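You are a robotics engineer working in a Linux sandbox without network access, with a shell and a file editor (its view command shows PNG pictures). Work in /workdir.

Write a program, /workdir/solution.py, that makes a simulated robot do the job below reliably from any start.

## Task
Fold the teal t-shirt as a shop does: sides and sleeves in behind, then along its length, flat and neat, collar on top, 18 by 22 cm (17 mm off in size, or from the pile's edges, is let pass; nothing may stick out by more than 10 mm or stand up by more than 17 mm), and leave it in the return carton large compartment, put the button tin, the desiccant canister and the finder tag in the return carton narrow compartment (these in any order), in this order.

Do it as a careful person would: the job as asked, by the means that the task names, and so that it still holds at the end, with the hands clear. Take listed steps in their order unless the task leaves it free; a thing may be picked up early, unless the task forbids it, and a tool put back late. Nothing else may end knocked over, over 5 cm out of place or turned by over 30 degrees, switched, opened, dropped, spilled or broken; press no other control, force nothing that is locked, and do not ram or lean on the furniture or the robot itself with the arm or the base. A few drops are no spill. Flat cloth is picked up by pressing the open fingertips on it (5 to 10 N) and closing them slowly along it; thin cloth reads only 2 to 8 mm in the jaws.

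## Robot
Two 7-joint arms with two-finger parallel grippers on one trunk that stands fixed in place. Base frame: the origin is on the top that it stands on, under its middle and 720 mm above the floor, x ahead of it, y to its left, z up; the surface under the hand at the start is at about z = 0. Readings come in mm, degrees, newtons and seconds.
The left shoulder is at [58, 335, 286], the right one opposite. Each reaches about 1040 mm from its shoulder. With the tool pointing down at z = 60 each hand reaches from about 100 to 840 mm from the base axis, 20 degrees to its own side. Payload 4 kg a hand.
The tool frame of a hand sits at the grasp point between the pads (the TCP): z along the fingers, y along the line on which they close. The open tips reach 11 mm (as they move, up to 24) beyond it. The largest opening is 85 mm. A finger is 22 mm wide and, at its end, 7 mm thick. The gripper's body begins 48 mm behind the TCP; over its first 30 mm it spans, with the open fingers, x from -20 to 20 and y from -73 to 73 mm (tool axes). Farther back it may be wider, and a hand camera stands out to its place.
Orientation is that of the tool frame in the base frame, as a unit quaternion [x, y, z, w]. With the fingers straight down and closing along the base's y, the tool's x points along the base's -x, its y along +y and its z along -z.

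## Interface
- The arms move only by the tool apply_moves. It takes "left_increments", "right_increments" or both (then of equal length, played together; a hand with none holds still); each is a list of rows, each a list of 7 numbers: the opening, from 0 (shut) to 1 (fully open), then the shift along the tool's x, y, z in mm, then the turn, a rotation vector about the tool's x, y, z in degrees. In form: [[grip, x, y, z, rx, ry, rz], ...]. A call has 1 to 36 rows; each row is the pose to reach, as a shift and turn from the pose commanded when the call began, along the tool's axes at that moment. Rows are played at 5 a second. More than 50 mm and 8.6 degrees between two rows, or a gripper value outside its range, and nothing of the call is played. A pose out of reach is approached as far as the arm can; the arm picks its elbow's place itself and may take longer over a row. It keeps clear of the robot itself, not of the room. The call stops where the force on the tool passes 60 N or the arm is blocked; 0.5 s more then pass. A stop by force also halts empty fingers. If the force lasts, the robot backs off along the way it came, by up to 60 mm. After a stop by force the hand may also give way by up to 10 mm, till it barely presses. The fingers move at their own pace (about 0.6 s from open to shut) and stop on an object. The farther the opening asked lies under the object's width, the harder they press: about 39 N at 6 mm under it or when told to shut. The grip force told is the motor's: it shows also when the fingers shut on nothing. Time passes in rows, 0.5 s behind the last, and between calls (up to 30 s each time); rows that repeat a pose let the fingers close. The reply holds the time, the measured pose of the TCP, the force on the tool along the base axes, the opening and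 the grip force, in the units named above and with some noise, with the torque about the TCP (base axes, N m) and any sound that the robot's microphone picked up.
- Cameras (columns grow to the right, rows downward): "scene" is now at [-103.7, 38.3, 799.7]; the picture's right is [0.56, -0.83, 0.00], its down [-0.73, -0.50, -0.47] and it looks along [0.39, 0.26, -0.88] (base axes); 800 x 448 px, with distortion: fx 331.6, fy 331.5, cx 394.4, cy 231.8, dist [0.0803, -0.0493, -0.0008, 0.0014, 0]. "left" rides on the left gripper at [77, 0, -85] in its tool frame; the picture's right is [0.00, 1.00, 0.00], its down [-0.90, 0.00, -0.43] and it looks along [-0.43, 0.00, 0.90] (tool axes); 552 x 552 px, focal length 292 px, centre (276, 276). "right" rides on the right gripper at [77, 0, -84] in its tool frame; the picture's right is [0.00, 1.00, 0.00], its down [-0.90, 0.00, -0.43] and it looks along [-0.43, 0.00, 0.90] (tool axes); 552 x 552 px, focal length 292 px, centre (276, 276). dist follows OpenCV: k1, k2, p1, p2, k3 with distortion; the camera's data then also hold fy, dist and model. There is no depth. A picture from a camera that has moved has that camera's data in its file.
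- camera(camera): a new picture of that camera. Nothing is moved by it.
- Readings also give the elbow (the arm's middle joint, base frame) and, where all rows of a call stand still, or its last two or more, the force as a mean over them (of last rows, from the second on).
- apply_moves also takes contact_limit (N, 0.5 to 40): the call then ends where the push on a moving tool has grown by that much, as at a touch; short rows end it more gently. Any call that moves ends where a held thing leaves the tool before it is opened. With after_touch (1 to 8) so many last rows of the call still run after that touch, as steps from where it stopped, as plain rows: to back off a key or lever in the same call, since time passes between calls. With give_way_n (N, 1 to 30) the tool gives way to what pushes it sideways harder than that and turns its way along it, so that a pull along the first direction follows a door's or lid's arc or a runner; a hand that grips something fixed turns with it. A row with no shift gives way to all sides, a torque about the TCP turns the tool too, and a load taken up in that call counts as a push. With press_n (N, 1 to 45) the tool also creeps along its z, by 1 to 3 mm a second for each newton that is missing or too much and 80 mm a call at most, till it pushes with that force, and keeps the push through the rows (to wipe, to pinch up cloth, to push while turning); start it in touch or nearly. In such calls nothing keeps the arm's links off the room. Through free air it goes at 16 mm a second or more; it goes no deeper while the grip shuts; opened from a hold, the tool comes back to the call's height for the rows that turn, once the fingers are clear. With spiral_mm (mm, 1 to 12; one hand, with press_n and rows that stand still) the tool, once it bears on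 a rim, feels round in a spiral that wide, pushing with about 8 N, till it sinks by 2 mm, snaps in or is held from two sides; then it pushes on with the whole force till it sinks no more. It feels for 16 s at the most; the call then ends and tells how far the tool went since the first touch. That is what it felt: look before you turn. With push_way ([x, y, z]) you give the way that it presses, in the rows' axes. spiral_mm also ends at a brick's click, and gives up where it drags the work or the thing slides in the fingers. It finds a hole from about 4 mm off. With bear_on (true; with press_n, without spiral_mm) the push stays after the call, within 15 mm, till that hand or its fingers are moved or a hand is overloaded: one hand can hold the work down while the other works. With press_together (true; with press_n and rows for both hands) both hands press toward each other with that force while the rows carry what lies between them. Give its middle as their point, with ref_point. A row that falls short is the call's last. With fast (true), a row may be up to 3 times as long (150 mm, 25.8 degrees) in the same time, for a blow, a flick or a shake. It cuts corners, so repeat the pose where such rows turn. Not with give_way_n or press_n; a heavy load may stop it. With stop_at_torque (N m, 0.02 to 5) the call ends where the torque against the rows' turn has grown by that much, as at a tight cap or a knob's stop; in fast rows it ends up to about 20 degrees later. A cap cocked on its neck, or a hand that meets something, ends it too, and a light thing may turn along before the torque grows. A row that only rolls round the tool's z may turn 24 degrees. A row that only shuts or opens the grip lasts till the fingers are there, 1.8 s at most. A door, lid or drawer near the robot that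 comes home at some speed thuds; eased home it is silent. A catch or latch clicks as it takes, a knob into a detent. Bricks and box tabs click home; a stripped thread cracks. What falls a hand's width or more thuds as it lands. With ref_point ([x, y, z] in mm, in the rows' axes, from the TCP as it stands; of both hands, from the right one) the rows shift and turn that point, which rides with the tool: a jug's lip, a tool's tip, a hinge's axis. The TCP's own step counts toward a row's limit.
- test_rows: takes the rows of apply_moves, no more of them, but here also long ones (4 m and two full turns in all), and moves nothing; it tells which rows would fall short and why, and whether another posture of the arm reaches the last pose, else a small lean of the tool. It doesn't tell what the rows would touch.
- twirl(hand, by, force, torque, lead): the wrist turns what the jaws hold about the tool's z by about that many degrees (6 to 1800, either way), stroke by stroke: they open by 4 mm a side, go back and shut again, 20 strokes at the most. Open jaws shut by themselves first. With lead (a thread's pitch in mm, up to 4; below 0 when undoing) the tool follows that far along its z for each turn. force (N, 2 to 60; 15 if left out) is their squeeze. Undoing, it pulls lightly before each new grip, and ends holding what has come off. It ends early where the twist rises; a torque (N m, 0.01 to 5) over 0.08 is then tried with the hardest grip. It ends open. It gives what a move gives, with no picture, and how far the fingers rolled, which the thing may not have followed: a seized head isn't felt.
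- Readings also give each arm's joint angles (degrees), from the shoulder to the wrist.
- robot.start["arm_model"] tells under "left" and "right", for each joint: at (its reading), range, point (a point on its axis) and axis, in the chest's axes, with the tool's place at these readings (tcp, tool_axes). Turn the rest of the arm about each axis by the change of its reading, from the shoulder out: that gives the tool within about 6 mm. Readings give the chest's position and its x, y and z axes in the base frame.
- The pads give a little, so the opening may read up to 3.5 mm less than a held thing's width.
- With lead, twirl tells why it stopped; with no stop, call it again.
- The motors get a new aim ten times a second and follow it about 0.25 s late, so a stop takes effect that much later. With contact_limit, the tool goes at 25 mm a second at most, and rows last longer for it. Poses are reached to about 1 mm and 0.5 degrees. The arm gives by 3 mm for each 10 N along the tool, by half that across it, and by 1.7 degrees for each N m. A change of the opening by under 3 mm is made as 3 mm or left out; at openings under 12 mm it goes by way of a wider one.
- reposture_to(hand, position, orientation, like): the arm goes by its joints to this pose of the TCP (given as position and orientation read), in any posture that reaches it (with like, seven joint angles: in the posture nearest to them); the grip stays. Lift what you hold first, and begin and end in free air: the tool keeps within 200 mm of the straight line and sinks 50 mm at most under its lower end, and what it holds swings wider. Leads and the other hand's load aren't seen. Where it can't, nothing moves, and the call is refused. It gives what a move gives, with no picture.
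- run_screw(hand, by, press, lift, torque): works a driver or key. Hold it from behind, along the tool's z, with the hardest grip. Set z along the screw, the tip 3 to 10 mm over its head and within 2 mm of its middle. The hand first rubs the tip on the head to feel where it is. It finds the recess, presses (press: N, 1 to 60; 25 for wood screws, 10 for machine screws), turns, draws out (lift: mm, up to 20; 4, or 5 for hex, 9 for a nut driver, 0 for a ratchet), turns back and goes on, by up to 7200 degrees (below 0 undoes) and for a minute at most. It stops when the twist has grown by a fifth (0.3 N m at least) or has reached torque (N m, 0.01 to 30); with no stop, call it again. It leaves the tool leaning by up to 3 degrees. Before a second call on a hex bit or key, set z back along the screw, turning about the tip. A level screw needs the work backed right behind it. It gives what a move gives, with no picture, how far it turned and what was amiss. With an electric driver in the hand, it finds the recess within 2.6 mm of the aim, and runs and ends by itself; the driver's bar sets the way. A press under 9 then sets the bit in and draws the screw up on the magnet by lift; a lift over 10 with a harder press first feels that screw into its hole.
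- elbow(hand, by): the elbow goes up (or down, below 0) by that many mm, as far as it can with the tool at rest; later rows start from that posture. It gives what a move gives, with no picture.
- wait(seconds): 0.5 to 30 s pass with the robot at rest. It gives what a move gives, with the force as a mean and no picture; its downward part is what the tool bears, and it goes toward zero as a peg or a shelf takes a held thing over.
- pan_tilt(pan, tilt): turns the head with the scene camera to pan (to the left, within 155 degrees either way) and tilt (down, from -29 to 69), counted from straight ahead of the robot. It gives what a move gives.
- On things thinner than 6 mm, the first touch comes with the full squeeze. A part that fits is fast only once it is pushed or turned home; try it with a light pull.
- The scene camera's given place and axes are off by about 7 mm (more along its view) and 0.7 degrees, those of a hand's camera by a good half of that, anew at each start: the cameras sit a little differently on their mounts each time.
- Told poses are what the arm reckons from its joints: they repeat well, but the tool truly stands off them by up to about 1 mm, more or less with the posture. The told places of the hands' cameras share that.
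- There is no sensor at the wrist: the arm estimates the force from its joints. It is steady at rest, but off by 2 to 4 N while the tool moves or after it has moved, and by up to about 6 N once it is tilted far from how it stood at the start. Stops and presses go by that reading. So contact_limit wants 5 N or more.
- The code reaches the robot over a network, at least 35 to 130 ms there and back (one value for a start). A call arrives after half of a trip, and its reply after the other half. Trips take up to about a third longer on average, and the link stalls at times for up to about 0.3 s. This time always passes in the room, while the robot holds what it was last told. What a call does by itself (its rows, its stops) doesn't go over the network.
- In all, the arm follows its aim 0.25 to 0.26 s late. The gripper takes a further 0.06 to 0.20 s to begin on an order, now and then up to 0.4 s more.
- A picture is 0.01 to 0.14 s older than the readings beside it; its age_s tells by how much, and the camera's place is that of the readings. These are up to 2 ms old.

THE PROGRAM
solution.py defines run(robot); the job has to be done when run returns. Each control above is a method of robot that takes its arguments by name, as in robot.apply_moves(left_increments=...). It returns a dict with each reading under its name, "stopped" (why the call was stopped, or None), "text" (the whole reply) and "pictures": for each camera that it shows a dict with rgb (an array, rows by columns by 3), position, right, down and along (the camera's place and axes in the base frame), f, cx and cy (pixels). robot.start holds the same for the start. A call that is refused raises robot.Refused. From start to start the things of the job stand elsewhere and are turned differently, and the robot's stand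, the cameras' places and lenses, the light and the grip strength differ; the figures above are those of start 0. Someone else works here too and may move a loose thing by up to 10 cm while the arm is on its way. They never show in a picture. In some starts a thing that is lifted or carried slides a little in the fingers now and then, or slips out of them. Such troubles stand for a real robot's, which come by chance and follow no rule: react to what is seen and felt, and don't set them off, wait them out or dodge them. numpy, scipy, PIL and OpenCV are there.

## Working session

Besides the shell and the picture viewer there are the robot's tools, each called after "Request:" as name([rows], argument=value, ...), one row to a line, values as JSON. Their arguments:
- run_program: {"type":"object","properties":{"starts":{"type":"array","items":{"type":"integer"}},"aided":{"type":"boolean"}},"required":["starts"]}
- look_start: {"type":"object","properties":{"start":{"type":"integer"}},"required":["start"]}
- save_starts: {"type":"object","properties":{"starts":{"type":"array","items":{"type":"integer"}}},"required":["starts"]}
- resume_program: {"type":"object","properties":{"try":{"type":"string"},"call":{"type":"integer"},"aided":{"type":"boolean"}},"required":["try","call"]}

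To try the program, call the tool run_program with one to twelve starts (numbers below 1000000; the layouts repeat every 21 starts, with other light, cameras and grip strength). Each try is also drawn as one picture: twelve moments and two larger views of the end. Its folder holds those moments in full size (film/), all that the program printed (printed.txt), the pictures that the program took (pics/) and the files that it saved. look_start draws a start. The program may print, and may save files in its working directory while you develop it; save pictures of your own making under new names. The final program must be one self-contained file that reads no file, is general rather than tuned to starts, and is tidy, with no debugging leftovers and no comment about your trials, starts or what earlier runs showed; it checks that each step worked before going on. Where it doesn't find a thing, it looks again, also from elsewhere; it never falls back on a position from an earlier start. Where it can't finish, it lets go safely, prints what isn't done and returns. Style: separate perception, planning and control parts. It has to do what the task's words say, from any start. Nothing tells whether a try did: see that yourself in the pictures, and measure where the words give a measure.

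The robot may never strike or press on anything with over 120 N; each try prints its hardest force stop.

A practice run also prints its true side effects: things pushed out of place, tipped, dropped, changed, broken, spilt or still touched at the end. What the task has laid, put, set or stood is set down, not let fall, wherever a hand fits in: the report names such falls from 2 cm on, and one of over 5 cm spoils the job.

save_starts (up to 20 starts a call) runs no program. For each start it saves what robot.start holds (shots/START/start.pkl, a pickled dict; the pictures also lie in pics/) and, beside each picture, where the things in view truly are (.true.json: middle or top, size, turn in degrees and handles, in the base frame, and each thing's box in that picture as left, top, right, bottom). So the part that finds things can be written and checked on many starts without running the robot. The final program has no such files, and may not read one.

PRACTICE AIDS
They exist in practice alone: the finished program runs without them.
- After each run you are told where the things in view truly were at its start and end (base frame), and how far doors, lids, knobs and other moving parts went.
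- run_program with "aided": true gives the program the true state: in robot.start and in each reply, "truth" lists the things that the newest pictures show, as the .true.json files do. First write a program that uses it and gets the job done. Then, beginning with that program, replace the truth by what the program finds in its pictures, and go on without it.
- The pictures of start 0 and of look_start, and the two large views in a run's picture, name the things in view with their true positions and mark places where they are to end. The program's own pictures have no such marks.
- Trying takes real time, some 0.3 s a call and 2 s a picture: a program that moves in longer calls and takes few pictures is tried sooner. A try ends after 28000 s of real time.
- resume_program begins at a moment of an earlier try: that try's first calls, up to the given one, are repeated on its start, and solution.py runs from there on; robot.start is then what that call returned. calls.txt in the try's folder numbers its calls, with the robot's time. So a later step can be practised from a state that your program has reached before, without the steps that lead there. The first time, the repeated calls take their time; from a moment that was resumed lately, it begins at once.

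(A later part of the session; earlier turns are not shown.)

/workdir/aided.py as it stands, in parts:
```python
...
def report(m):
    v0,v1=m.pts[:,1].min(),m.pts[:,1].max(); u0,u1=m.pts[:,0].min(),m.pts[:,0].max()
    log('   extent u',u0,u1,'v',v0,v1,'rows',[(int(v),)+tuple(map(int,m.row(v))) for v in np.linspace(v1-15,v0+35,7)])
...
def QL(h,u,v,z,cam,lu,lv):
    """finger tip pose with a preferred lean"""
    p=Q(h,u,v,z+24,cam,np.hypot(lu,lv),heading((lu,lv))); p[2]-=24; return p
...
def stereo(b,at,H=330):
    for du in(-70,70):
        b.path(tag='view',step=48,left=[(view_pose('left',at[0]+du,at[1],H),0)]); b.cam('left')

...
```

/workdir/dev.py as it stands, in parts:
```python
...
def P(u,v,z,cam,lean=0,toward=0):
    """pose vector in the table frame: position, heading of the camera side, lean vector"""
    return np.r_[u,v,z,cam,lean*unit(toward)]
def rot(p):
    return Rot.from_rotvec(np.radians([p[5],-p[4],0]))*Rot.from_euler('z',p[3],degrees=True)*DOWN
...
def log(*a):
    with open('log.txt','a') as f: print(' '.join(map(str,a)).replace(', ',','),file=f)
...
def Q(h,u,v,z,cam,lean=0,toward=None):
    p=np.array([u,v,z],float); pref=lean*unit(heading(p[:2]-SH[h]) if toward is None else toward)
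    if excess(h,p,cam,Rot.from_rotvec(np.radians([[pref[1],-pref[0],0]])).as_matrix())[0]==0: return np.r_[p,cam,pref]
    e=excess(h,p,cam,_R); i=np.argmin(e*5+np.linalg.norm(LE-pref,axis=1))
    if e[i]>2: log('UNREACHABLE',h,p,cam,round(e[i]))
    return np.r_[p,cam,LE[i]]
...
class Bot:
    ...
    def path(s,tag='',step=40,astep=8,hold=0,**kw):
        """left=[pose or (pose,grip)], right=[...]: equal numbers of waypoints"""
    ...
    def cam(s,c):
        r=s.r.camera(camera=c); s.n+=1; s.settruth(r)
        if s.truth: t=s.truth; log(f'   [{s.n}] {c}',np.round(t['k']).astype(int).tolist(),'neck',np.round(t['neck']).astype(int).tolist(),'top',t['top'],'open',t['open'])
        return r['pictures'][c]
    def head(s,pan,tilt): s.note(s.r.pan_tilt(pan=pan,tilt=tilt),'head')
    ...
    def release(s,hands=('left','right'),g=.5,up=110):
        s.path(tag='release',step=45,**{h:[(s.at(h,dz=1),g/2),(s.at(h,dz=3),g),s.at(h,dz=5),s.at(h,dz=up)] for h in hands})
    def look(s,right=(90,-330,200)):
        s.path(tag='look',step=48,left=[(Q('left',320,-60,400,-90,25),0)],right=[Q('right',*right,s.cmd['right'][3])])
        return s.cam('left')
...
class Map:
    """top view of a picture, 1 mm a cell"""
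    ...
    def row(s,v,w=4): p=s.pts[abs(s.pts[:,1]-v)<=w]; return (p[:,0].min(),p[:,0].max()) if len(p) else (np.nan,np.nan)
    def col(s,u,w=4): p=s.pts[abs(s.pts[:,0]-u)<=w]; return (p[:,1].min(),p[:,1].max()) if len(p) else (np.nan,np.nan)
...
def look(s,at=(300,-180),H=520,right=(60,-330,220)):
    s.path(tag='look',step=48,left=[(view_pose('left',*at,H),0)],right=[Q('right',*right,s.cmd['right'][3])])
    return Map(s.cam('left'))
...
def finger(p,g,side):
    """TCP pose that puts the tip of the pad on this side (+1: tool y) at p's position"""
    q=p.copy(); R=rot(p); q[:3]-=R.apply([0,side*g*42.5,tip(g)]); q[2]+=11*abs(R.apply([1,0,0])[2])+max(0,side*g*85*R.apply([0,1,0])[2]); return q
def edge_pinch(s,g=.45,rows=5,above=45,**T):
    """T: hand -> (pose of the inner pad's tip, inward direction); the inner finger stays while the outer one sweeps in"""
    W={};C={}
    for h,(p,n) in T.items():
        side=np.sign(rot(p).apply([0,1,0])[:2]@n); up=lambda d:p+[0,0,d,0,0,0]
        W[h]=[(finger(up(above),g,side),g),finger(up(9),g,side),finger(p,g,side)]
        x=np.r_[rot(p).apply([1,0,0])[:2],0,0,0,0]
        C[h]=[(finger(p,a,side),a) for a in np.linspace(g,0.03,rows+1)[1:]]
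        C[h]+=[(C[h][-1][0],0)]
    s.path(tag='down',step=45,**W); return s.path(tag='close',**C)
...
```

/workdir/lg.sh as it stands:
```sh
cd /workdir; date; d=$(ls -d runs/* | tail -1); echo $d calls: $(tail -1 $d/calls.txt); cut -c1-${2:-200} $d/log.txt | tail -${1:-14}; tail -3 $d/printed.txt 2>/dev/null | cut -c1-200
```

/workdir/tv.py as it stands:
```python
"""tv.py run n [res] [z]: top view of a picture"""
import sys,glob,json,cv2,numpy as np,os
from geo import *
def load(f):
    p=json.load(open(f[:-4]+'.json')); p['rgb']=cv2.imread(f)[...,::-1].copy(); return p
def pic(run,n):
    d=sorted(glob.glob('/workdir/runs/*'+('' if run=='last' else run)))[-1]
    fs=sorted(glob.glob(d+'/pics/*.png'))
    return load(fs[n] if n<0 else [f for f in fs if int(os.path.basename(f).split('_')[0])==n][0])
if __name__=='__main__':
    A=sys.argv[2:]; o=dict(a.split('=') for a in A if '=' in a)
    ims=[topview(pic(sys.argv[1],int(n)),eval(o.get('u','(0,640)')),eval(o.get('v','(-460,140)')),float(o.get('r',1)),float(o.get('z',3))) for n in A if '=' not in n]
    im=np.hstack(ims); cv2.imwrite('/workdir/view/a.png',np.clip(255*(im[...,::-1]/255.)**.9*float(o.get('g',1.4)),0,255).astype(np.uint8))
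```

View /workdir/view/a.png

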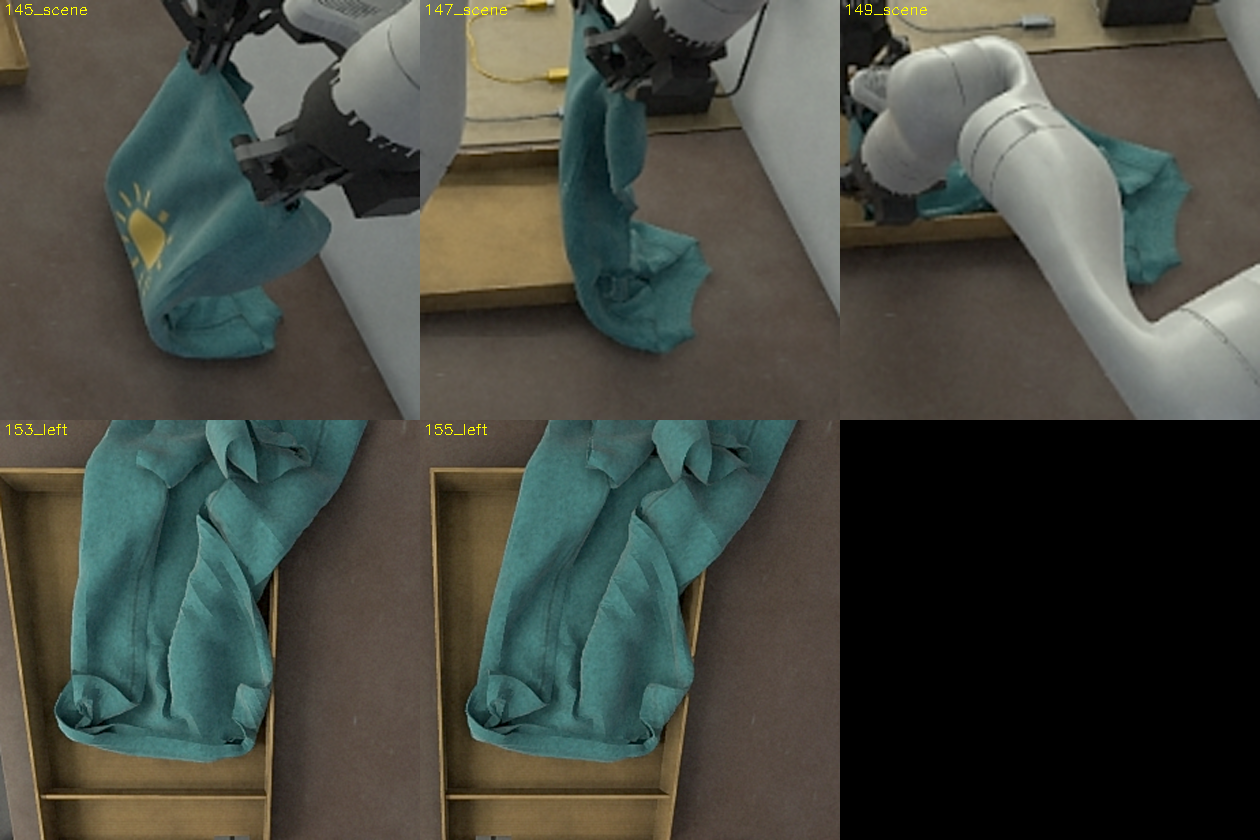

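```bash
cd /workdir && cat >> dev.py <<'E'
def variant():
    """next number from a counter shared by the runs of one batch"""
    import os
    for i in range(100):
        try: os.close(os.open(f'/tmp/var/{i}',os.O_CREAT|os.O_EXCL)); log('VARIANT',i,time.strftime('%X')); return i
        except FileExistsError: pass
E
cat >> aided.py <<'E'
def carry2(b,c,ve,cu=680,vend=-140,x=56,g=.55,lean=20,d=20,lv_end=0):
    LU={'left':-8,'right':12}; SG={'left':1,'right':-1}
    def outer(h,v,z,gg):
        p=P(c+SG[h]*x,v,z,0); p[4:]=LU[h],-lean; return finger(p,gg,np.sign(rot(p).apply([0,1,0])[1])),gg
    w=g*85*np.cos(np.radians(lean)); v0=ve-d+w if lean==0 else ve+10
    b.path(step=48,**{h:[outer(h,v0,120,g)] for h in SG})
    b.path(step=45,tag='down',**{h:[outer(h,v0,40,g),outer(h,v0,10,g),outer(h,v0,0,g)] for h in SG})
    b.path(tag='close',**{h:[outer(h,v0+(ve-d-v0)*k,0,g*(1-k)+.03*k) for k in np.linspace(0,1,7)[1:]]+[(None,0)] for h in SG}); b.cam('scene')
    f=lambda pts:{h:[finger(QL(h,u+SG[h]*x,v,z,0,LU[h],lv),0,0) for u,v,z,lv in pts] for h in SG}
    b.path(tag='lift',step=35,**f([(c,ve-d-25,70,-lean),(c,ve-d-90,170,0),(c,ve-d-100,280,0)])); b.cam('scene')
    b.path(tag='carry',step=40,hold=2,**f([(cu,vend+185,280,0)])); b.cam('scene')
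    b.path(tag='lay',step=30,**f([(cu,vend+185,222,0),(cu,vend+110,150,0),(cu,vend+25,50,lv_end),(cu,vend,14,lv_end)]))
    b.release(g=.4,up=90)
E
rm -rf /tmp/var; mkdir -m 777 /tmp/var
cat > solution.py <<'E'
import sys; sys.path.insert(0,'/workdir')
from aided import *
def run(robot):
    b=Bot(robot); b.grip['left']=0; b.grip['right']=.4; i=variant()
    b.head(40,50)
    b.path(left=[Q('left',400,-220,230,0)],right=[Q('right',200,-220,200,0)],step=48)
    carry2(b,307,-172,cu=682,lean=[20,0][i])
    b.path(left=[Q('left',700,0,250,-90)],right=[Q('right',350,-200,250,0)],step=48)
    stereo(b,(680,-20),H=400)
E
```

```text
(no output)
```

Request:
resume_program(try="013_start1", call=100, aided=true)

```text
start 1: the program ran to its end; ended at 248 s after 17 calls; force stops 0; side effects: none; picture: runs/017_start1/film.png
truly, at the start (base frame, mm): return carton large compartment top [518.0, 451.0, 4.0], turned -135.0 degrees; teal t-shirt middle [219.0, 156.0, 26.0], its own corners (two of the hem, then the upper outer ends) [[216.0, 138.0, 1.0], [267.0, 181.0, 1.0], [300.0, 207.0, 5.0], [156.0, 80.0, 1.0]], the middle of its top edge [333.0, 174.0, 1.0], 24% lying open; button tin middle [225.0, 462.0, 10.0], turned -16.0 degrees; return carton narrow compartment top [402.0, 566.0, 4.0], turned -135.0 degrees; desiccant canister middle [258.0, 539.0, 17.0], turned 75.0 degrees; finder tag middle [378.0, 688.0, 11.0], turned -171.0 degrees
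truly, at the end (base frame, mm): return carton large compartment top [518.0, 451.0, 4.0], turned -135.0 degrees; teal t-shirt middle [543.0, 428.0, 21.0], its own corners (two of the hem, then the upper outer ends) [[442.0, 459.0, 7.0], [513.0, 524.0, 10.0], [568.0, 474.0, 14.0], [510.0, 408.0, 18.0]], the middle of its top edge [475.0, 513.0, 6.0], 26% lying open; button tin middle [225.0, 462.0, 10.0], turned -16.0 degrees; return carton narrow compartment top [402.0, 566.0, 4.0], turned -135.0 degrees; desiccant canister middle [258.0, 539.0, 17.0], turned 75.0 degrees; return carton middle [496.0, 472.0, 18.0], turned -135.0 degrees; grey plug middle [784.0, 482.0, 7.0], turned -135.0 degrees
```

Request:
resume_program(try="013_start1", call=100, aided=true)

```text
start 1: the program ran to its end; ended at 250 s after 17 calls; force stops 0; side effects: none; picture: runs/018_start1/film.png
truly, at the start (base frame, mm): return carton large compartment top [518.0, 451.0, 4.0], turned -135.0 degrees; teal t-shirt middle [219.0, 156.0, 26.0], its own corners (two of the hem, then the upper outer ends) [[216.0, 138.0, 1.0], [267.0, 181.0, 1.0], [300.0, 207.0, 5.0], [156.0, 80.0, 1.0]], the middle of its top edge [333.0, 174.0, 1.0], 24% lying open; button tin middle [225.0, 462.0, 10.0], turned -16.0 degrees; return carton narrow compartment top [402.0, 566.0, 4.0], turned -135.0 degrees; desiccant canister middle [258.0, 539.0, 17.0], turned 75.0 degrees; finder tag middle [378.0, 688.0, 11.0], turned -171.0 degrees
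truly, at the end (base frame, mm): return carton large compartment top [518.0, 451.0, 4.0], turned -135.0 degrees; teal t-shirt middle [529.0, 435.0, 20.0], its own corners (two of the hem, then the upper outer ends) [[417.0, 448.0, 6.0], [491.0, 539.0, 12.0], [548.0, 495.0, 24.0], [497.0, 412.0, 11.0]], the middle of its top edge [452.0, 516.0, 6.0], 26% lying open; button tin middle [225.0, 462.0, 10.0], turned -16.0 degrees; return carton narrow compartment top [402.0, 566.0, 4.0], turned -135.0 degrees; desiccant canister middle [258.0, 539.0, 17.0], turned 75.0 degrees; return carton middle [496.0, 472.0, 18.0], turned -135.0 degrees; grey plug middle [784.0, 482.0, 7.0], turned -135.0 degrees
```

```bash
cd /workdir; for r in 017 018; do grep -E "VARIANT|close|lay|scene|left \[|NOTE|SHORT" runs/${r}_start1/log.txt | cut -c1-170; python show.py ${r}_start1 -5 s=300 c=5; cp view/a.png view/$r.png; done; python -c "
import cv2,numpy as np
cv2.imwrite('view/a.png',np.vstack([cv2.imread('view/017.png'),cv2.imread('view/018.png')]))"
```

```text
VARIANT 0 23:07:32
[5   33 t=228.2] close L [367,-185,30,0,-8,-20] w8.8 F[0,3,11] | R [248,-184,31,0,13,-20] w7.6 F[0,3,8] 
   [6] scene [[270,-382,2],[341,-380,2],[363,-272,18],[266,-250,17]] neck [305,-361,2] top 32.0 open 0.25
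   [8] scene [[248,-308,91],[350,-293,89],[366,-299,192],[264,-301,201]] neck [314,-279,96] top 305.0 open 0.08
   [10] scene [[648,52,95],[721,30,87],[742,34,188],[655,49,207]] neck [698,84,105] top 311.0 open 0.09
[11  143 t=238.3] lay L [743,-140,41,0,-8,0] w8.0 F[-1,0,5] | R [619,-143,44,0,21,6] w7.2 F[1,1,1] 
   [15] left [[637,12,7],[733,8,10],[737,-66,14],[649,-72,18]] neck [699,27,6] top 48.0 open 0.26
   [17] left [[637,12,7],[733,8,10],[737,-66,14],[649,-72,18]] neck [699,27,6] top 48.0 open 0.26
/workdir/runs/017_start1 5
VARIANT 1 23:11:13
[5  128 t=232.3] close L [367,-193,32,0,-8,0] w7.6 F[-1,3,14] | R [249,-192,33,0,13,0] w7.6 F[-1,5,8] 
   SHORT right [ 4.  2.  6. -0.  1.  0.] [63.6,37.1,8.6,119.1,-12.9,12.0,0.0]
   [6] scene [[268,-391,2],[335,-389,2],[361,-282,18],[264,-255,17]] neck [301,-366,2] top 32.0 open 0.26
   [8] scene [[235,-301,74],[344,-296,75],[365,-296,164],[259,-300,183]] neck [313,-271,79] top 295.0 open 0.1
   SHORT right [  1.  -2. -11.  -0.  -1.  -0.] [74.2,54.6,16.4,37.2,-6.4,47.6,-22.3]
   [10] scene [[639,30,62],[724,38,72],[742,40,158],[649,30,172]] neck [692,72,78] top 292.0 open 0.1
[11  238 t=243.0] lay L [742,-139,40,0,-8,0] w6.4 F[0,1,2] | R [619,-142,45,0,21,6] w4.8 F[1,2,2] 
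   [15] left [[612,22,6],[728,34,12],[738,-37,24],[643,-60,11]] neck [684,45,6] top 49.0 open 0.26
   [17] left [[612,22,6],[728,34,12],[738,-37,24],[643,-60,11]] neck [684,45,6] top 49.0 open 0.26
/workdir/runs/018_start1 5
```

View /workdir/view/a.png

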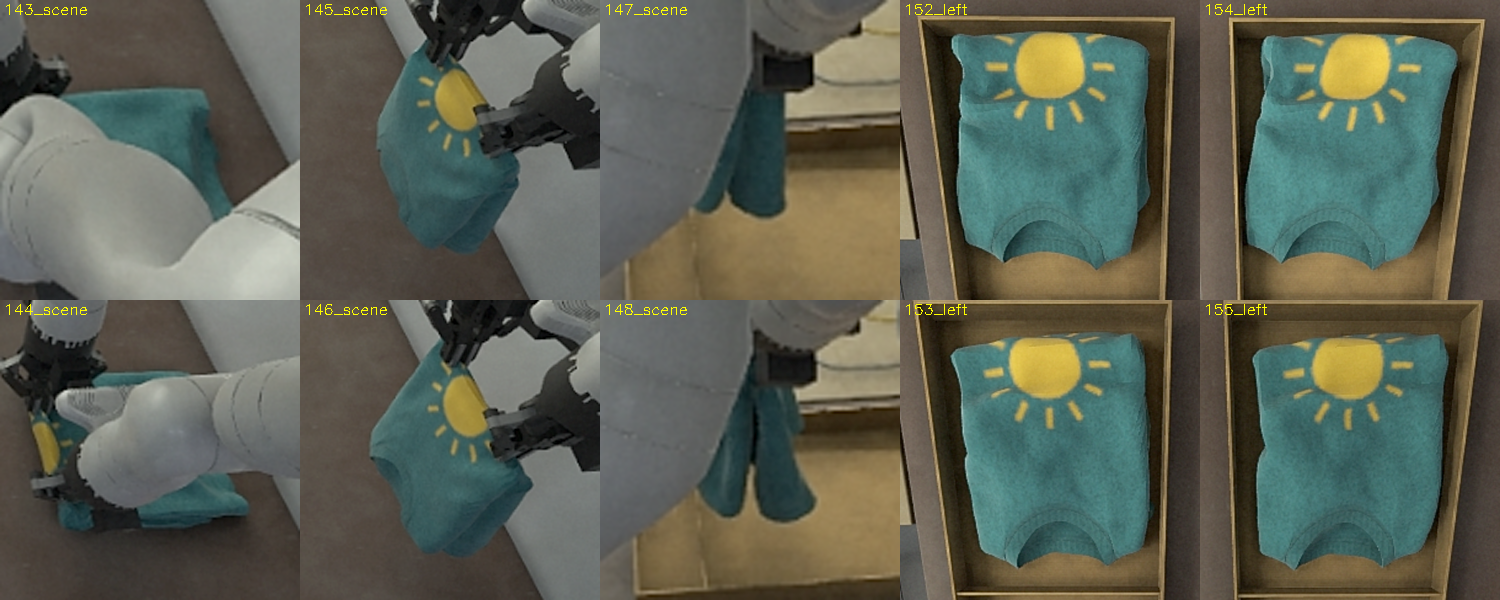

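```bash
cd /workdir && for r in 017 018; do python st.py ${r}_start1 -2 -1 "u=(560,810)" "v=(-190,90)"; cp view/a.png view/$r.png; done; python -c "
import cv2,numpy as np
cv2.imwrite('view/a.png',np.vstack([cv2.imread('view/017.png'),cv2.imread('view/018.png')]))"; python - <<'E'
import json
t=json.load(open('/workdir/shots/1/pics/000_scene.true.json'))
for x in t['things']:
    if 'shirt' in x['name'] or 'large' in x['name']: print(x)
print([k for k in t])
E
```

```text
{'name': 'return carton large compartment', 'top': [518.0, 451.0, 4.0], 'size': [220.0, 263.0], 'yaw': -135.0}
{'name': 'teal t-shirt', 'centre': [219.0, 156.0, 26.0], 'corners': [[238.0, 272.0, 5.0], [132.0, 207.0, 31.0], [144.0, 42.0, 7.0], [333.0, 139.0, 8.0]], 'top_z': 73.0, 'own_corners': [[216.0, 138.0, 1.0], [267.0, 181.0, 1.0], [300.0, 207.0, 5.0], [156.0, 80.0, 1.0]], 'lies_open': 0.24, 'neck': [333.0, 174.0, 1.0], 'box': [426, 235, 512, 345]}
['time_s', 'things']
```

View /workdir/view/a.png

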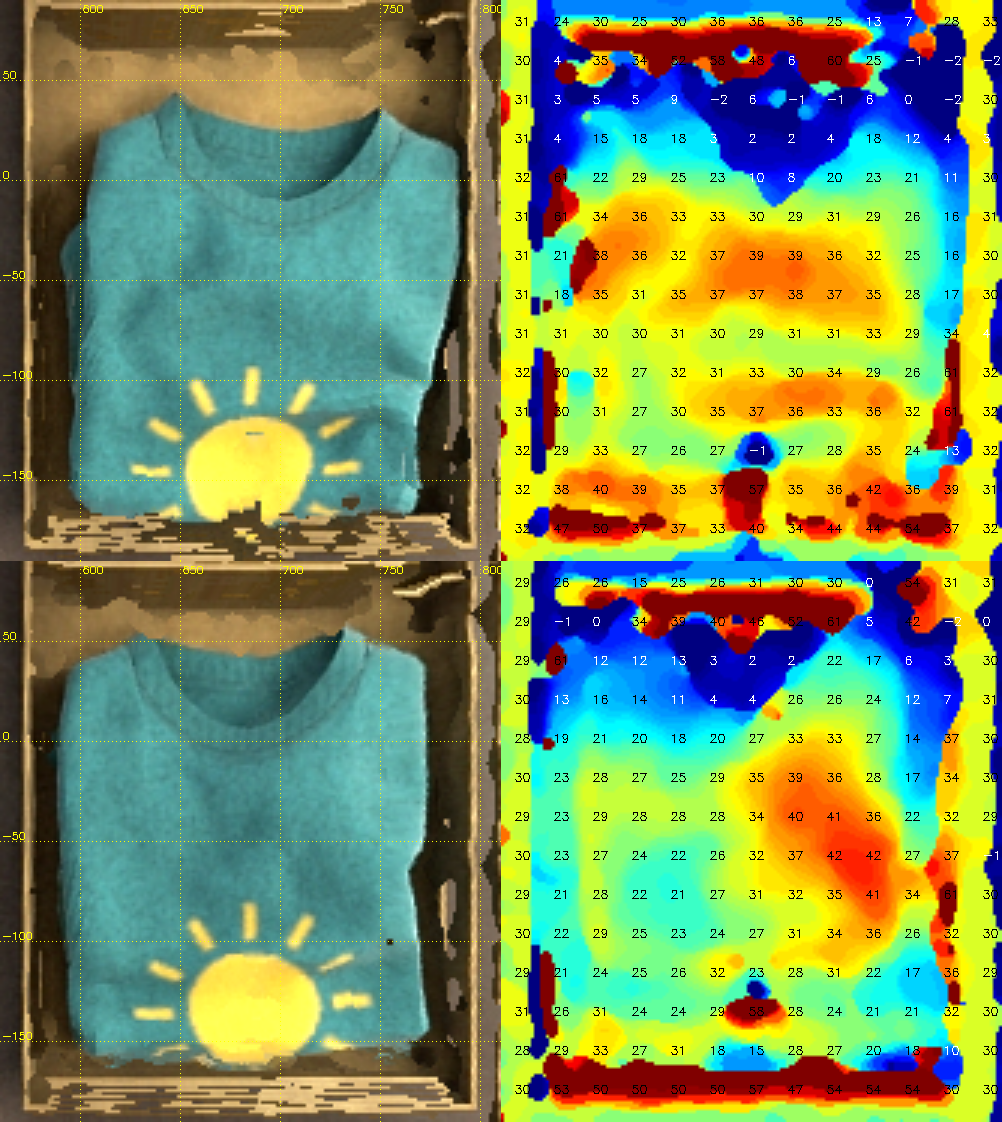

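```bash
cd /workdir && sed -n 84,92p runs/013_start1/calls.txt; tail -1 runs/018_start1/calls.txt; cat >> aided.py <<'E'
def length2(b,m,c,x=64,d=20,lift=.8,zend=22,short=26):
    T={};A={}
    for h,sg in(('left',1),('right',-1)):
        v0,v1=m.col(c+sg*(x+6),3); T[h]=(QL(h,c+sg*x,v0+d,0,0,-sg*8,0),np.array([0,1.])); A[h]=(sg,v0,v1)
    b.path(step=48,**{h:[(T[h][0]+[0,0,130,0,0,0],.4)] for h in T})
    b.edge_pinch(g=.4,**T); W={}
    for h,(sg,v0,v1) in A.items():
        a0,a1=v0+d,v1-short-8; W[h]=[]
        for a in np.radians([20,45,70,90,110,135,160,180]):
            r=(a0-a1)/2; W[h].append(finger(QL(h,c+sg*x,(a0+a1)/2+r*np.cos(a),abs(r)*lift*np.sin(a)+zend*a/np.pi+2,0,-sg*(8+7*a/np.pi),0),0,0))
    b.path(tag='length',step=35,**W)
    b.release(g=.4,up=90)
E
rm -rf /tmp/var/*
cat > solution.py <<'E'
import sys; sys.path.insert(0,'/workdir')
from aided import *
def run(robot):
    b=Bot(robot); b.grip['left']=0; b.grip['right']=.4; i=variant()
    if i==0:
        for u,v in [(740,-55),(715,-30),(740,-140),(625,-140)]:
            b.path(step=48,left=[P(u,v,90,0),P(u,v,50,0),P(u,v,25+12,0),(None,None),P(u,v,90,0)],tag='pat'); b.cam('left')
        b.path(left=[Q('left',700,0,250,-90)],step=48)
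        stereo(b,(680,-20),H=400)
    else:
        m=Map(b.cam('left'),z=8); length2(b,m,304)
        m=b.look(at=(300,-60),H=480); report(m)
        stereo(b,(300,-60),H=480)
E
```

```text
84 189.1 s apply_moves
85 192.9 s apply_moves
86 195.6 s apply_moves
87 198.0 s apply_moves
88 198.1 s camera
89 201.9 s apply_moves
90 203.3 s apply_moves
91 205.6 s apply_moves
92 210.0 s apply_moves
117 250.2 s camera
```

Request:
resume_program(try="018_start1", call=117, aided=true)

```text
start 1: the program ran to its end; ended at 266 s after 13 calls; force stops 0; side effects: none; picture: runs/019_start1/film.png
truly, at the start (base frame, mm): return carton large compartment top [518.0, 451.0, 4.0], turned -135.0 degrees; teal t-shirt middle [219.0, 156.0, 26.0], its own corners (two of the hem, then the upper outer ends) [[216.0, 138.0, 1.0], [267.0, 181.0, 1.0], [300.0, 207.0, 5.0], [156.0, 80.0, 1.0]], the middle of its top edge [333.0, 174.0, 1.0], 24% lying open; button tin middle [225.0, 462.0, 10.0], turned -16.0 degrees; return carton narrow compartment top [402.0, 566.0, 4.0], turned -135.0 degrees; desiccant canister middle [258.0, 539.0, 17.0], turned 75.0 degrees; finder tag middle [378.0, 688.0, 11.0], turned -171.0 degrees
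truly, at the end (base frame, mm): return carton large compartment top [518.0, 451.0, 4.0], turned -135.0 degrees; teal t-shirt middle [530.0, 436.0, 18.0], its own corners (two of the hem, then the upper outer ends) [[417.0, 448.0, 6.0], [493.0, 541.0, 10.0], [546.0, 497.0, 15.0], [497.0, 412.0, 11.0]], the middle of its top edge [452.0, 517.0, 6.0], 27% lying open; button tin middle [225.0, 462.0, 10.0], turned -16.0 degrees; return carton narrow compartment top [402.0, 566.0, 4.0], turned -135.0 degrees; desiccant canister middle [258.0, 539.0, 17.0], turned 75.0 degrees; return carton middle [496.0, 472.0, 18.0], turned -135.0 degrees; grey plug middle [784.0, 482.0, 7.0], turned -135.0 degrees
truly, parts that move: power unit switch turns from -14 (shut) to 14 (open) degrees: -14 at the start, -14 to -14 on the way, -14 at the end
```

Request:
resume_program(try="013_start1", call=88, aided=true)

```text
start 1: the program ran to its end; ended at 219 s after 12 calls; force stops 0; side effects: none; picture: runs/020_start1/film.png
truly, at the start (base frame, mm): return carton large compartment top [518.0, 451.0, 4.0], turned -135.0 degrees; teal t-shirt middle [219.0, 156.0, 26.0], its own corners (two of the hem, then the upper outer ends) [[216.0, 138.0, 1.0], [267.0, 181.0, 1.0], [300.0, 207.0, 5.0], [156.0, 80.0, 1.0]], the middle of its top edge [333.0, 174.0, 1.0], 24% lying open; button tin middle [225.0, 462.0, 10.0], turned -16.0 degrees; return carton narrow compartment top [402.0, 566.0, 4.0], turned -135.0 degrees; desiccant canister middle [258.0, 539.0, 17.0], turned 75.0 degrees; finder tag middle [378.0, 688.0, 11.0], turned -171.0 degrees
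truly, at the end (base frame, mm): return carton large compartment top [518.0, 451.0, 4.0], turned -135.0 degrees; teal t-shirt middle [262.0, 167.0, 15.0], its own corners (two of the hem, then the upper outer ends) [[153.0, 234.0, 17.0], [203.0, 271.0, 17.0], [344.0, 199.0, 16.0], [251.0, 95.0, 9.0]], the middle of its top edge [195.0, 239.0, 6.0], 28% lying open; button tin middle [225.0, 462.0, 10.0], turned -16.0 degrees; return carton narrow compartment top [402.0, 566.0, 4.0], turned -135.0 degrees; desiccant canister middle [258.0, 539.0, 17.0], turned 75.0 degrees; finder tag middle [378.0, 688.0, 11.0], turned -171.0 degrees
```

```bash
cd /workdir; for r in 019 020; do cut -c1-170 runs/${r}_start1/log.txt; done; python st.py 019_start1 -2 -1 "u=(560,810)" "v=(-190,70)"; cp view/a.png view/1.png; python st.py 020_start1 -3 -2 -1 "u=(180,430)" "v=(-190,80)"; python -c "
import cv2,numpy as np
cv2.imwrite('view/a.png',np.vstack([cv2.imread('view/1.png'),cv2.imread('view/a.png')]))"
```

```text
VARIANT 0 23:22:51
[1   14 t=254.2] pat L [741,-55,90,0,0,0] w0.0 F[1,0,0] | R [351,-201,250,0,0,0] w34.0 F[0,2,-1] 
   [2] left [[612,22,6],[730,35,11],[736,-35,16],[643,-60,11]] neck [686,44,6] top 42.0 open 0.26
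[3   26 t=256.0] pat L [715,-30,90,0,0,0] w0.0 F[0,1,0] | R [351,-201,250,0,0,0] w34.0 F[0,2,-2] 
   [4] left [[612,22,6],[731,34,10],[738,-35,15],[643,-60,11]] neck [685,46,6] top 40.0 open 0.27
[5   36 t=258.2] pat L [741,-140,91,0,0,0] w0.0 F[1,1,0] | R [351,-201,250,0,0,0] w34.0 F[0,2,-2] 
   [6] left [[612,22,6],[731,34,10],[738,-35,15],[643,-60,11]] neck [685,46,6] top 40.0 open 0.27
[7   52 t=260.6] pat L [626,-141,90,0,0,0] w0.0 F[-1,0,1] | R [351,-201,250,0,0,0] w34.0 F[0,2,-2] 
   [8] left [[612,22,6],[731,34,10],[738,-35,15],[643,-60,11]] neck [685,46,6] top 39.0 open 0.27
[9   57 t=263.8]  L [700,0,250,-90,0,0] w0.0 F[1,1,0] | R [351,-201,250,0,0,0] w34.0 F[0,2,-2] 
[10   59 t=264.9] view L [609,41,302,-90,0,-10] w0.0 F[0,2,-1] | R [351,-201,250,0,0,0] w34.0 F[0,2,-2] 
   [11] left [[612,22,6],[731,34,10],[738,-35,15],[643,-60,11]] neck [685,46,6] top 39.0 open 0.27
[12   62 t=266.2] view L [750,41,303,-90,0,-10] w0.0 F[1,1,1] | R [351,-201,250,0,0,0] w34.0 F[0,2,-2] 
   [13] left [[612,22,6],[731,34,10],[738,-35,15],[643,-60,11]] neck [685,46,6] top 39.0 open 0.27
VARIANT 1 23:26:49
   [1] left [[273,58,18],[334,49,17],[360,-275,28],[258,-254,23]] neck [303,-367,2] top 44.0 open 0.52
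[2    5 t=201.4]  L [369,-346,130,0,-8,0] w34.0 F[1,1,0] | R [240,-339,130,0,6,0] w34.4 F[0,1,0] 
[3   11 t=202.8] down L [372,-364,28,0,-8,0] w34.4 F[1,2,4] | R [238,-357,27,0,6,0] w34.8 F[0,2,6] 
[4   26 t=205.1] close L [373,-348,29,0,-8,0] w1.6 F[0,1,5] | R [238,-342,28,0,6,0] w1.6 F[2,-1,3] 
[5   60 t=210.2] length L [375,17,50,0,-18,3] w0.8 F[0,1,0] | R [234,26,52,0,15,0] w0.8 F[1,0,-1] 
[6   76 t=212.7] release L [376,17,140,0,-18,3] w34.0 F[1,0,0] | R [234,26,141,0,15,0] w34.0 F[1,1,-2] 
[7   80 t=216.1] look L [300,1,382,-90,0,-10] w0.0 F[0,2,0] | R [60,-330,220,0,0,0] w34.0 F[0,2,0] 
   [8] left [[274,57,17],[335,48,17],[384,-103,16],[245,-110,9]] neck [307,31,6] top 43.0 open 0.28
   extent u 207.0 400.0 v -165.0 63.0 rows [(48,214,399),(18,214,400),(-11,213,400),(-41,210,399),(-70,210,398),(-100,210,397),(-130,209,394)]
[9   82 t=217.2] view L [230,1,382,-90,0,-10] w0.0 F[0,1,0] | R [60,-330,220,0,0,0] w34.0 F[0,2,0] 
   [10] left [[274,57,17],[335,48,17],[384,-103,16],[245,-110,9]] neck [307,31,6] top 43.0 open 0.28
[11   85 t=218.5] view L [370,1,382,-90,0,-10] w0.0 F[0,0,1] | R [60,-330,220,0,0,0] w34.0 F[0,2,0] 
   [12] left [[274,57,17],[335,48,17],[384,-103,16],[245,-110,9]] neck [307,31,6] top 43.0 open 0.28
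```

View /workdir/view/a.png

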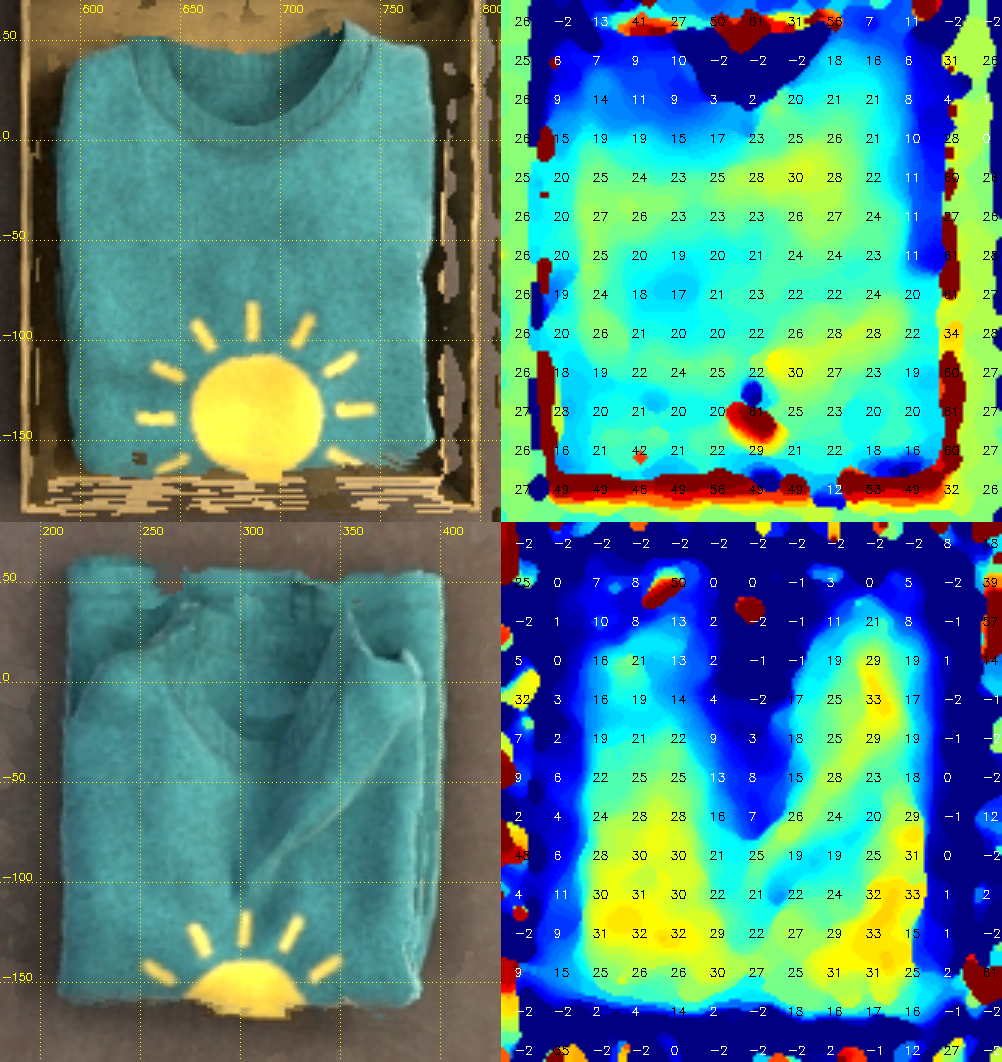

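```bash
cd /workdir && cat >> aided.py <<'E'
def sidelay(b,m,sg,c,cn,way,vh1=45,d=18,ys=328):
    """pinch side sg of the shirt centred at c, lay it centred at cn moving along way*u"""
    vh=m.col(c+sg*130)[1]; n=np.array([-sg,0.]); T={}; X={}; Y={'left':16,'right':ys}
    for h in Y:
        e=m.row(vh-Y[h],9)[sg>0]-sg*d; T[h]=(QL(h,e,vh-Y[h],0 if h=='left' else 1,-90 if h=='left' else 90,0,0),n); X[h]=abs(e-c)+d/2
    b.path(step=48,**{h:[(T[h][0]+[0,0,120,0,0,0],.42)] for h in T})
    b.edge_pinch(g=.42,**T)
    def at(h,t,dz=0,lean=0):
        u=cn+way*t
        if h=='left': u=max(u,125)
        return finger(QL(h,u,vh1-Y[h]+(0 if h=='left' else 4),X[h]-t+dz,T[h][0][3],-way*lean,0),0,0)
    up={h:finger(QL(h,c+sg*60,vh-Y[h],X[h]+20,T[h][0][3],0,0),0,0) for h in T}
    b.path(tag='hang',step=42,hold=2,**{h:[up[h],at(h,-100,150),at(h,-227,30)] for h in T}); b.cam('scene')
    b.path(tag='lay',step=42,**{h:[at(h,-222),at(h,-130),at(h,-20),at(h,110),at(h,X[h]-d/2-6,-3,10)] for h in T})
    b.release(g=.4,up=90)
E
cat > solution.py <<'E'
import sys; sys.path.insert(0,'/workdir')
from aided import *
def run(robot):
    b=Bot(robot); b.grip['left']=0; b.grip['right']=.5
    m=Map(b.cam('left')); c=299
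    sidelay(b,m,1,c,300,1); m=b.look(at=(300,-150)); report(m); c=np.mean(m.row(-80))
    sidelay(b,m,-1,c,300,-1); m=b.look(at=(300,-150)); report(m)
E
```

```text
(no output)
```

Request:
resume_program(try="012_start1", call=73, aided=true)

```text
start 1: the program ran to its end; ended at 209 s after 19 calls; force stops 0; side effects: none; picture: runs/021_start1/film.png
truly, at the start (base frame, mm): return carton large compartment top [518.0, 451.0, 4.0], turned -135.0 degrees; teal t-shirt middle [219.0, 156.0, 26.0], its own corners (two of the hem, then the upper outer ends) [[216.0, 138.0, 1.0], [267.0, 181.0, 1.0], [300.0, 207.0, 5.0], [156.0, 80.0, 1.0]], the middle of its top edge [333.0, 174.0, 1.0], 24% lying open; button tin middle [225.0, 462.0, 10.0], turned -16.0 degrees; return carton narrow compartment top [402.0, 566.0, 4.0], turned -135.0 degrees; desiccant canister middle [258.0, 539.0, 17.0], turned 75.0 degrees; finder tag middle [378.0, 688.0, 11.0], turned -171.0 degrees
truly, at the end (base frame, mm): return carton large compartment top [518.0, 451.0, 4.0], turned -135.0 degrees; teal t-shirt middle [349.0, 102.0, 5.0], its own corners (two of the hem, then the upper outer ends) [[74.0, 146.0, 7.0], [303.0, 366.0, 12.0], [562.0, 195.0, 9.0], [263.0, -86.0, 1.0]], the middle of its top edge [478.0, -29.0, 2.0], 91% lying open; button tin middle [225.0, 462.0, 10.0], turned -16.0 degrees; return carton narrow compartment top [402.0, 566.0, 4.0], turned -135.0 degrees; desiccant canister middle [258.0, 539.0, 17.0], turned 75.0 degrees; finder tag middle [378.0, 688.0, 11.0], turned -171.0 degrees
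truly, parts that move: power unit switch turns from -14 (shut) to 14 (open) degrees: -14 at the start, -14 to -14 on the way, -14 at the end
```

```bash
cd /workdir && ./lg.sh 40 200; cat $(ls -d runs/*|tail -1)/joints.txt | cut -c1-150 | grep -E "hang|lay"; python show.py last -4 s=380 c=4
```

```text
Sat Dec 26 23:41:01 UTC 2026
runs/021_start1 calls: 92 208.8 s camera
   [1] left [[137,54,5],[461,48,2],[457,-267,1],[141,-254,1]] neck [293,-368,2] top 26.0 open 0.93
[2    3 t=159.3]  L [444,28,119,-90,-6,3] w36.4 F[1,0,1] | R [471,-283,120,90,0,0] w36.4 F[0,1,-1] 
[3    8 t=160.7] down L [464,27,26,-90,-6,3] w36.4 F[0,1,2] | R [491,-283,28,90,0,0] w36.8 F[0,1,4] 
[4   54 t=167.6] close L [449,26,26,-90,-6,3] w2.8 F[2,0,4] | R [475,-283,29,90,0,0] w4.4 F[2,4,5] 
[5   78 t=172.4] hang L [128,31,435,-90,-6,-6] w2.8 F[0,2,1] | R [72,-279,464,90,0,0] w3.2 F[1,2,-2] 
   [6] scene [[100,60,94],[129,49,416],[87,-269,404],[72,-256,13]] neck [71,-346,250] top 448.0 open 0.13
[7  142 t=178.4] lay L [443,27,36,-90,-10,0] w2.4 F[0,1,0] | R [470,-279,36,90,-10,0] w3.2 F[0,2,-1] 
[8  148 t=180.0] release L [443,27,126,-90,-10,0] w33.6 F[1,1,1] | R [470,-280,126,90,-10,0] w34.4 F[1,2,0] 
[9  151 t=183.7] look L [300,-89,423,-90,0,-10] w0.0 F[0,1,0] | R [59,-331,220,90,0,0] w34.4 F[1,3,-1] 
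   [10] left [[128,67,9],[452,53,6],[441,-264,1],[117,-240,1]] neck [277,-361,2] top 26.0 open 0.93
   extent u 75.0 476.0 v -375.0 66.0 rows [(51,129,451),(-14,130,448),(-79,128,446),(-144,124,445),(-209,76,463),(-274,88,470),(-340,158,425)]
[11  155 t=186.8]  L [148,48,119,-90,12,9] w36.0 F[1,1,1] | R [101,-262,121,90,-3,-3] w34.4 F[2,0,1] 
[12  159 t=188.2] down L [126,45,29,-90,12,9] w36.0 F[0,-1,6] | R [85,-261,28,90,-3,-3] w34.8 F[0,1,5] 
[13  245 t=195.1] close L [142,45,26,-90,12,9] w2.0 F[0,0,5] | R [100,-261,28,90,-3,-3] w2.4 F[-1,0,6] 
[14  267 t=199.8] hang L [528,28,430,-90,0,0] w2.0 F[0,1,1] | R [514,-280,472,90,33,0] w2.4 F[0,-1,-3] 
   [15] scene [[528,48,414],[517,45,92],[511,-260,11],[518,-258,423]] neck [554,-290,238] top 458.0 open 0.15
[16  339 t=204.1] lay L [161,24,36,-90,15,6] w2.0 F[1,2,1] | R [121,-280,37,90,-3,0] w2.4 F[2,1,0] 
[17  353 t=205.8] release L [161,25,126,-90,15,6] w34.0 F[1,0,0] | R [121,-279,127,90,-3,0] w34.4 F[2,1,-1] 
[18  357 t=208.8] look L [300,-90,423,-90,0,-10] w0.0 F[2,0,0] | R [60,-331,221,90,0,0] w34.4 F[0,2,-1] 
   [19] left [[156,51,7],[473,45,12],[535,-260,9],[125,-247,1]] neck [317,-359,2] top 29.0 open 0.91
   extent u 104.0 538.0 v -377.0 50.0 rows [(35,157,476),(-27,160,476),(-90,161,479),(-153,160,479),(-216,121,523),(-279,112,536),(-342,184,457)]
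5 hang Lq[90,-19,1,99,0,92,-43]e[376,286,683] Rq[44,-6,1,83,0,103,91]e[-234,-281,704]
7 lay Lq[15,33,31,139,-47,29,104]e[397,-4,638] Rq[45,75,3,25,-3,90,91]e[215,-280,396]
14 hang Lq[33,-4,42,87,3,96,54]e[277,218,706] Rq[44,35,-1,37,0,76,90]e[48,-286,632]
16 lay Lq[93,32,4,138,12,25,-55]e[115,38,643] Rq[43,32,-1,128,2,22,89]e[32,-290,642]
/workdir/runs/021_start1 4
```

View /workdir/view/a.png

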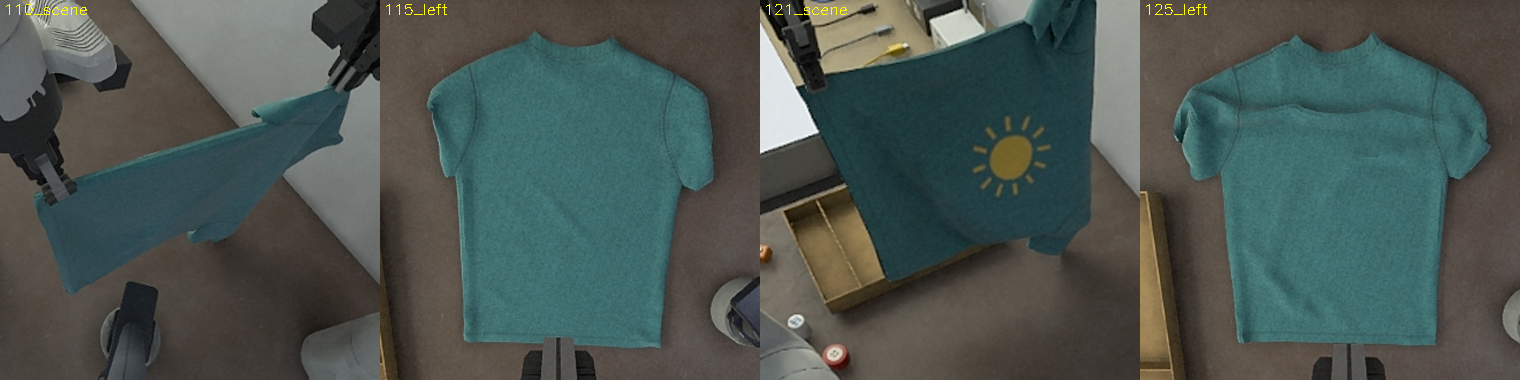

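```bash
cd /workdir && tail -1 runs/019_start1/calls.txt; python - <<'E'
s=open('aided.py').read()
s=s.replace("""b.path(tag='hang',step=42,hold=2,**{h:[up[h],at(h,-100,150),at(h,-227,30)] for h in T}); b.cam('scene')
    b.path(tag='lay',step=42,**{h:[at(h,-222),at(h,-130),at(h,-20),at(h,110),at(h,X[h]-d/2-6,-3,10)] for h in T})""",
"""b.path(tag='hang',step=42,hold=2,**{h:[up[h],at(h,-100,190),at(h,-270,30)] for h in T}); b.cam('scene')
    b.path(tag='lay',step=35,**{h:[at(h,-270,-10),at(h,-190,45),at(h,-110,30),at(h,-20,15),at(h,110,3),at(h,X[h]-d/2-6,-3,10)] for h in T})""")
s=s.replace("vh1-Y[h]+(0 if h=='left' else 4)","vh1-Y[h]-(0 if h=='left' else 6)")
s=s.replace("e=m.row(vh-Y[h],9)[sg>0]-sg*d; T[h]=(QL(h,e,vh-Y[h],0 if","p=m.pts[np.argmax(sg*m.pts[:,0]-.15*abs(m.pts[:,1]-vh+320))]\n        if h=='right': Y[h]=vh-p[1]\n        e=m.row(vh-Y[h],9)[sg>0]-sg*d; T[h]=(QL(h,e,vh-Y[h],0 if")
open('aided.py','w').write(s)
s=open('dev.py').read()
s=s.replace("np.linspace(g,0.03,rows+1)[1:]]\n        C[h]+=[(C[h][-1][0],0)]","np.linspace(g,0,rows+1)[1:]]")
s=s.replace("def edge_pinch(s,g=.45,rows=5,","def edge_pinch(s,g=.45,rows=4,")
open('dev.py','w').write(s)
E
rm -rf /tmp/var/*
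cat > solution.py <<'E'
import sys; sys.path.insert(0,'/workdir')
from aided import *
def run(robot):
    b=Bot(robot); b.grip['left']=0; b.grip['right']=.4; i=variant()
    if i==0:
        for k,v in enumerate((-148,-118,-88,-58,-28,2)):
            W=[]
            for u in ([635,660,705,730][::(-1)**k]):
                W+=[(P(u,v,62,90),.65),P(u,v,32,90),(None,None),P(u,v,58,90)]
            b.path(step=48,left=W,tag='pat'); b.cam('left')
        b.path(left=[Q('left',700,0,250,-90)],step=48)
        stereo(b,(680,-20),H=400)
    else:
        m=Map(b.cam('left')); c=317
        sidelay(b,m,1,c,315,1); m=b.look(at=(300,-150)); report(m); c=np.mean(m.row(-80))
        sidelay(b,m,-1,c,315,-1); m=b.look(at=(300,-150)); report(m)
E
```

```text
130 266.2 s camera
```

Request:
resume_program(try="019_start1", call=130, aided=true)

```text
start 1: the program ran to its end; ended at 303 s after 18 calls; force stops 0; side effects: none; picture: runs/022_start1/film.png
truly, at the start (base frame, mm): return carton large compartment top [518.0, 451.0, 4.0], turned -135.0 degrees; teal t-shirt middle [219.0, 156.0, 26.0], its own corners (two of the hem, then the upper outer ends) [[216.0, 138.0, 1.0], [267.0, 181.0, 1.0], [300.0, 207.0, 5.0], [156.0, 80.0, 1.0]], the middle of its top edge [333.0, 174.0, 1.0], 24% lying open; button tin middle [225.0, 462.0, 10.0], turned -16.0 degrees; return carton narrow compartment top [402.0, 566.0, 4.0], turned -135.0 degrees; desiccant canister middle [258.0, 539.0, 17.0], turned 75.0 degrees; finder tag middle [378.0, 688.0, 11.0], turned -171.0 degrees
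truly, at the end (base frame, mm): return carton large compartment top [518.0, 451.0, 4.0], turned -135.0 degrees; teal t-shirt middle [529.0, 435.0, 16.0], its own corners (two of the hem, then the upper outer ends) [[416.0, 449.0, 6.0], [490.0, 540.0, 9.0], [545.0, 496.0, 18.0], [499.0, 412.0, 11.0]], the middle of its top edge [443.0, 516.0, 6.0], 28% lying open; button tin middle [225.0, 462.0, 10.0], turned -16.0 degrees; return carton narrow compartment top [402.0, 566.0, 4.0], turned -135.0 degrees; desiccant canister middle [258.0, 539.0, 17.0], turned 75.0 degrees; finder tag middle [378.0, 688.0, 11.0], turned -171.0 degrees; return carton middle [496.0, 472.0, 18.0], turned -135.0 degrees; grey plug middle [784.0, 482.0, 7.0], turned -135.0 degrees
truly, parts that move: power unit switch turns from -14 (shut) to 14 (open) degrees: -14 at the start, -14 to -14 on the way, -14 at the end
```

Request:
resume_program(try="021_start1", call=92, aided=true)

```text
start 1: the program ran to its end; ended at 252 s after 19 calls; force stops 0; side effects: none; picture: runs/023_start1/film.png
truly, at the start (base frame, mm): return carton large compartment top [518.0, 451.0, 4.0], turned -135.0 degrees; teal t-shirt middle [219.0, 156.0, 26.0], its own corners (two of the hem, then the upper outer ends) [[216.0, 138.0, 1.0], [267.0, 181.0, 1.0], [300.0, 207.0, 5.0], [156.0, 80.0, 1.0]], the middle of its top edge [333.0, 174.0, 1.0], 24% lying open; button tin middle [225.0, 462.0, 10.0], turned -16.0 degrees; return carton narrow compartment top [402.0, 566.0, 4.0], turned -135.0 degrees; desiccant canister middle [258.0, 539.0, 17.0], turned 75.0 degrees; finder tag middle [378.0, 688.0, 11.0], turned -171.0 degrees
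truly, at the end (base frame, mm): return carton large compartment top [518.0, 451.0, 4.0], turned -135.0 degrees; teal t-shirt middle [356.0, 98.0, 8.0], its own corners (two of the hem, then the upper outer ends) [[108.0, 177.0, 2.0], [282.0, 302.0, 2.0], [595.0, 162.0, 1.0], [255.0, -142.0, 7.0]], the middle of its top edge [465.0, -26.0, 12.0], 83% lying open; button tin middle [225.0, 462.0, 10.0], turned -16.0 degrees; return carton narrow compartment top [402.0, 566.0, 4.0], turned -135.0 degrees; desiccant canister middle [258.0, 539.0, 17.0], turned 75.0 degrees; finder tag middle [378.0, 688.0, 11.0], turned -171.0 degrees
```

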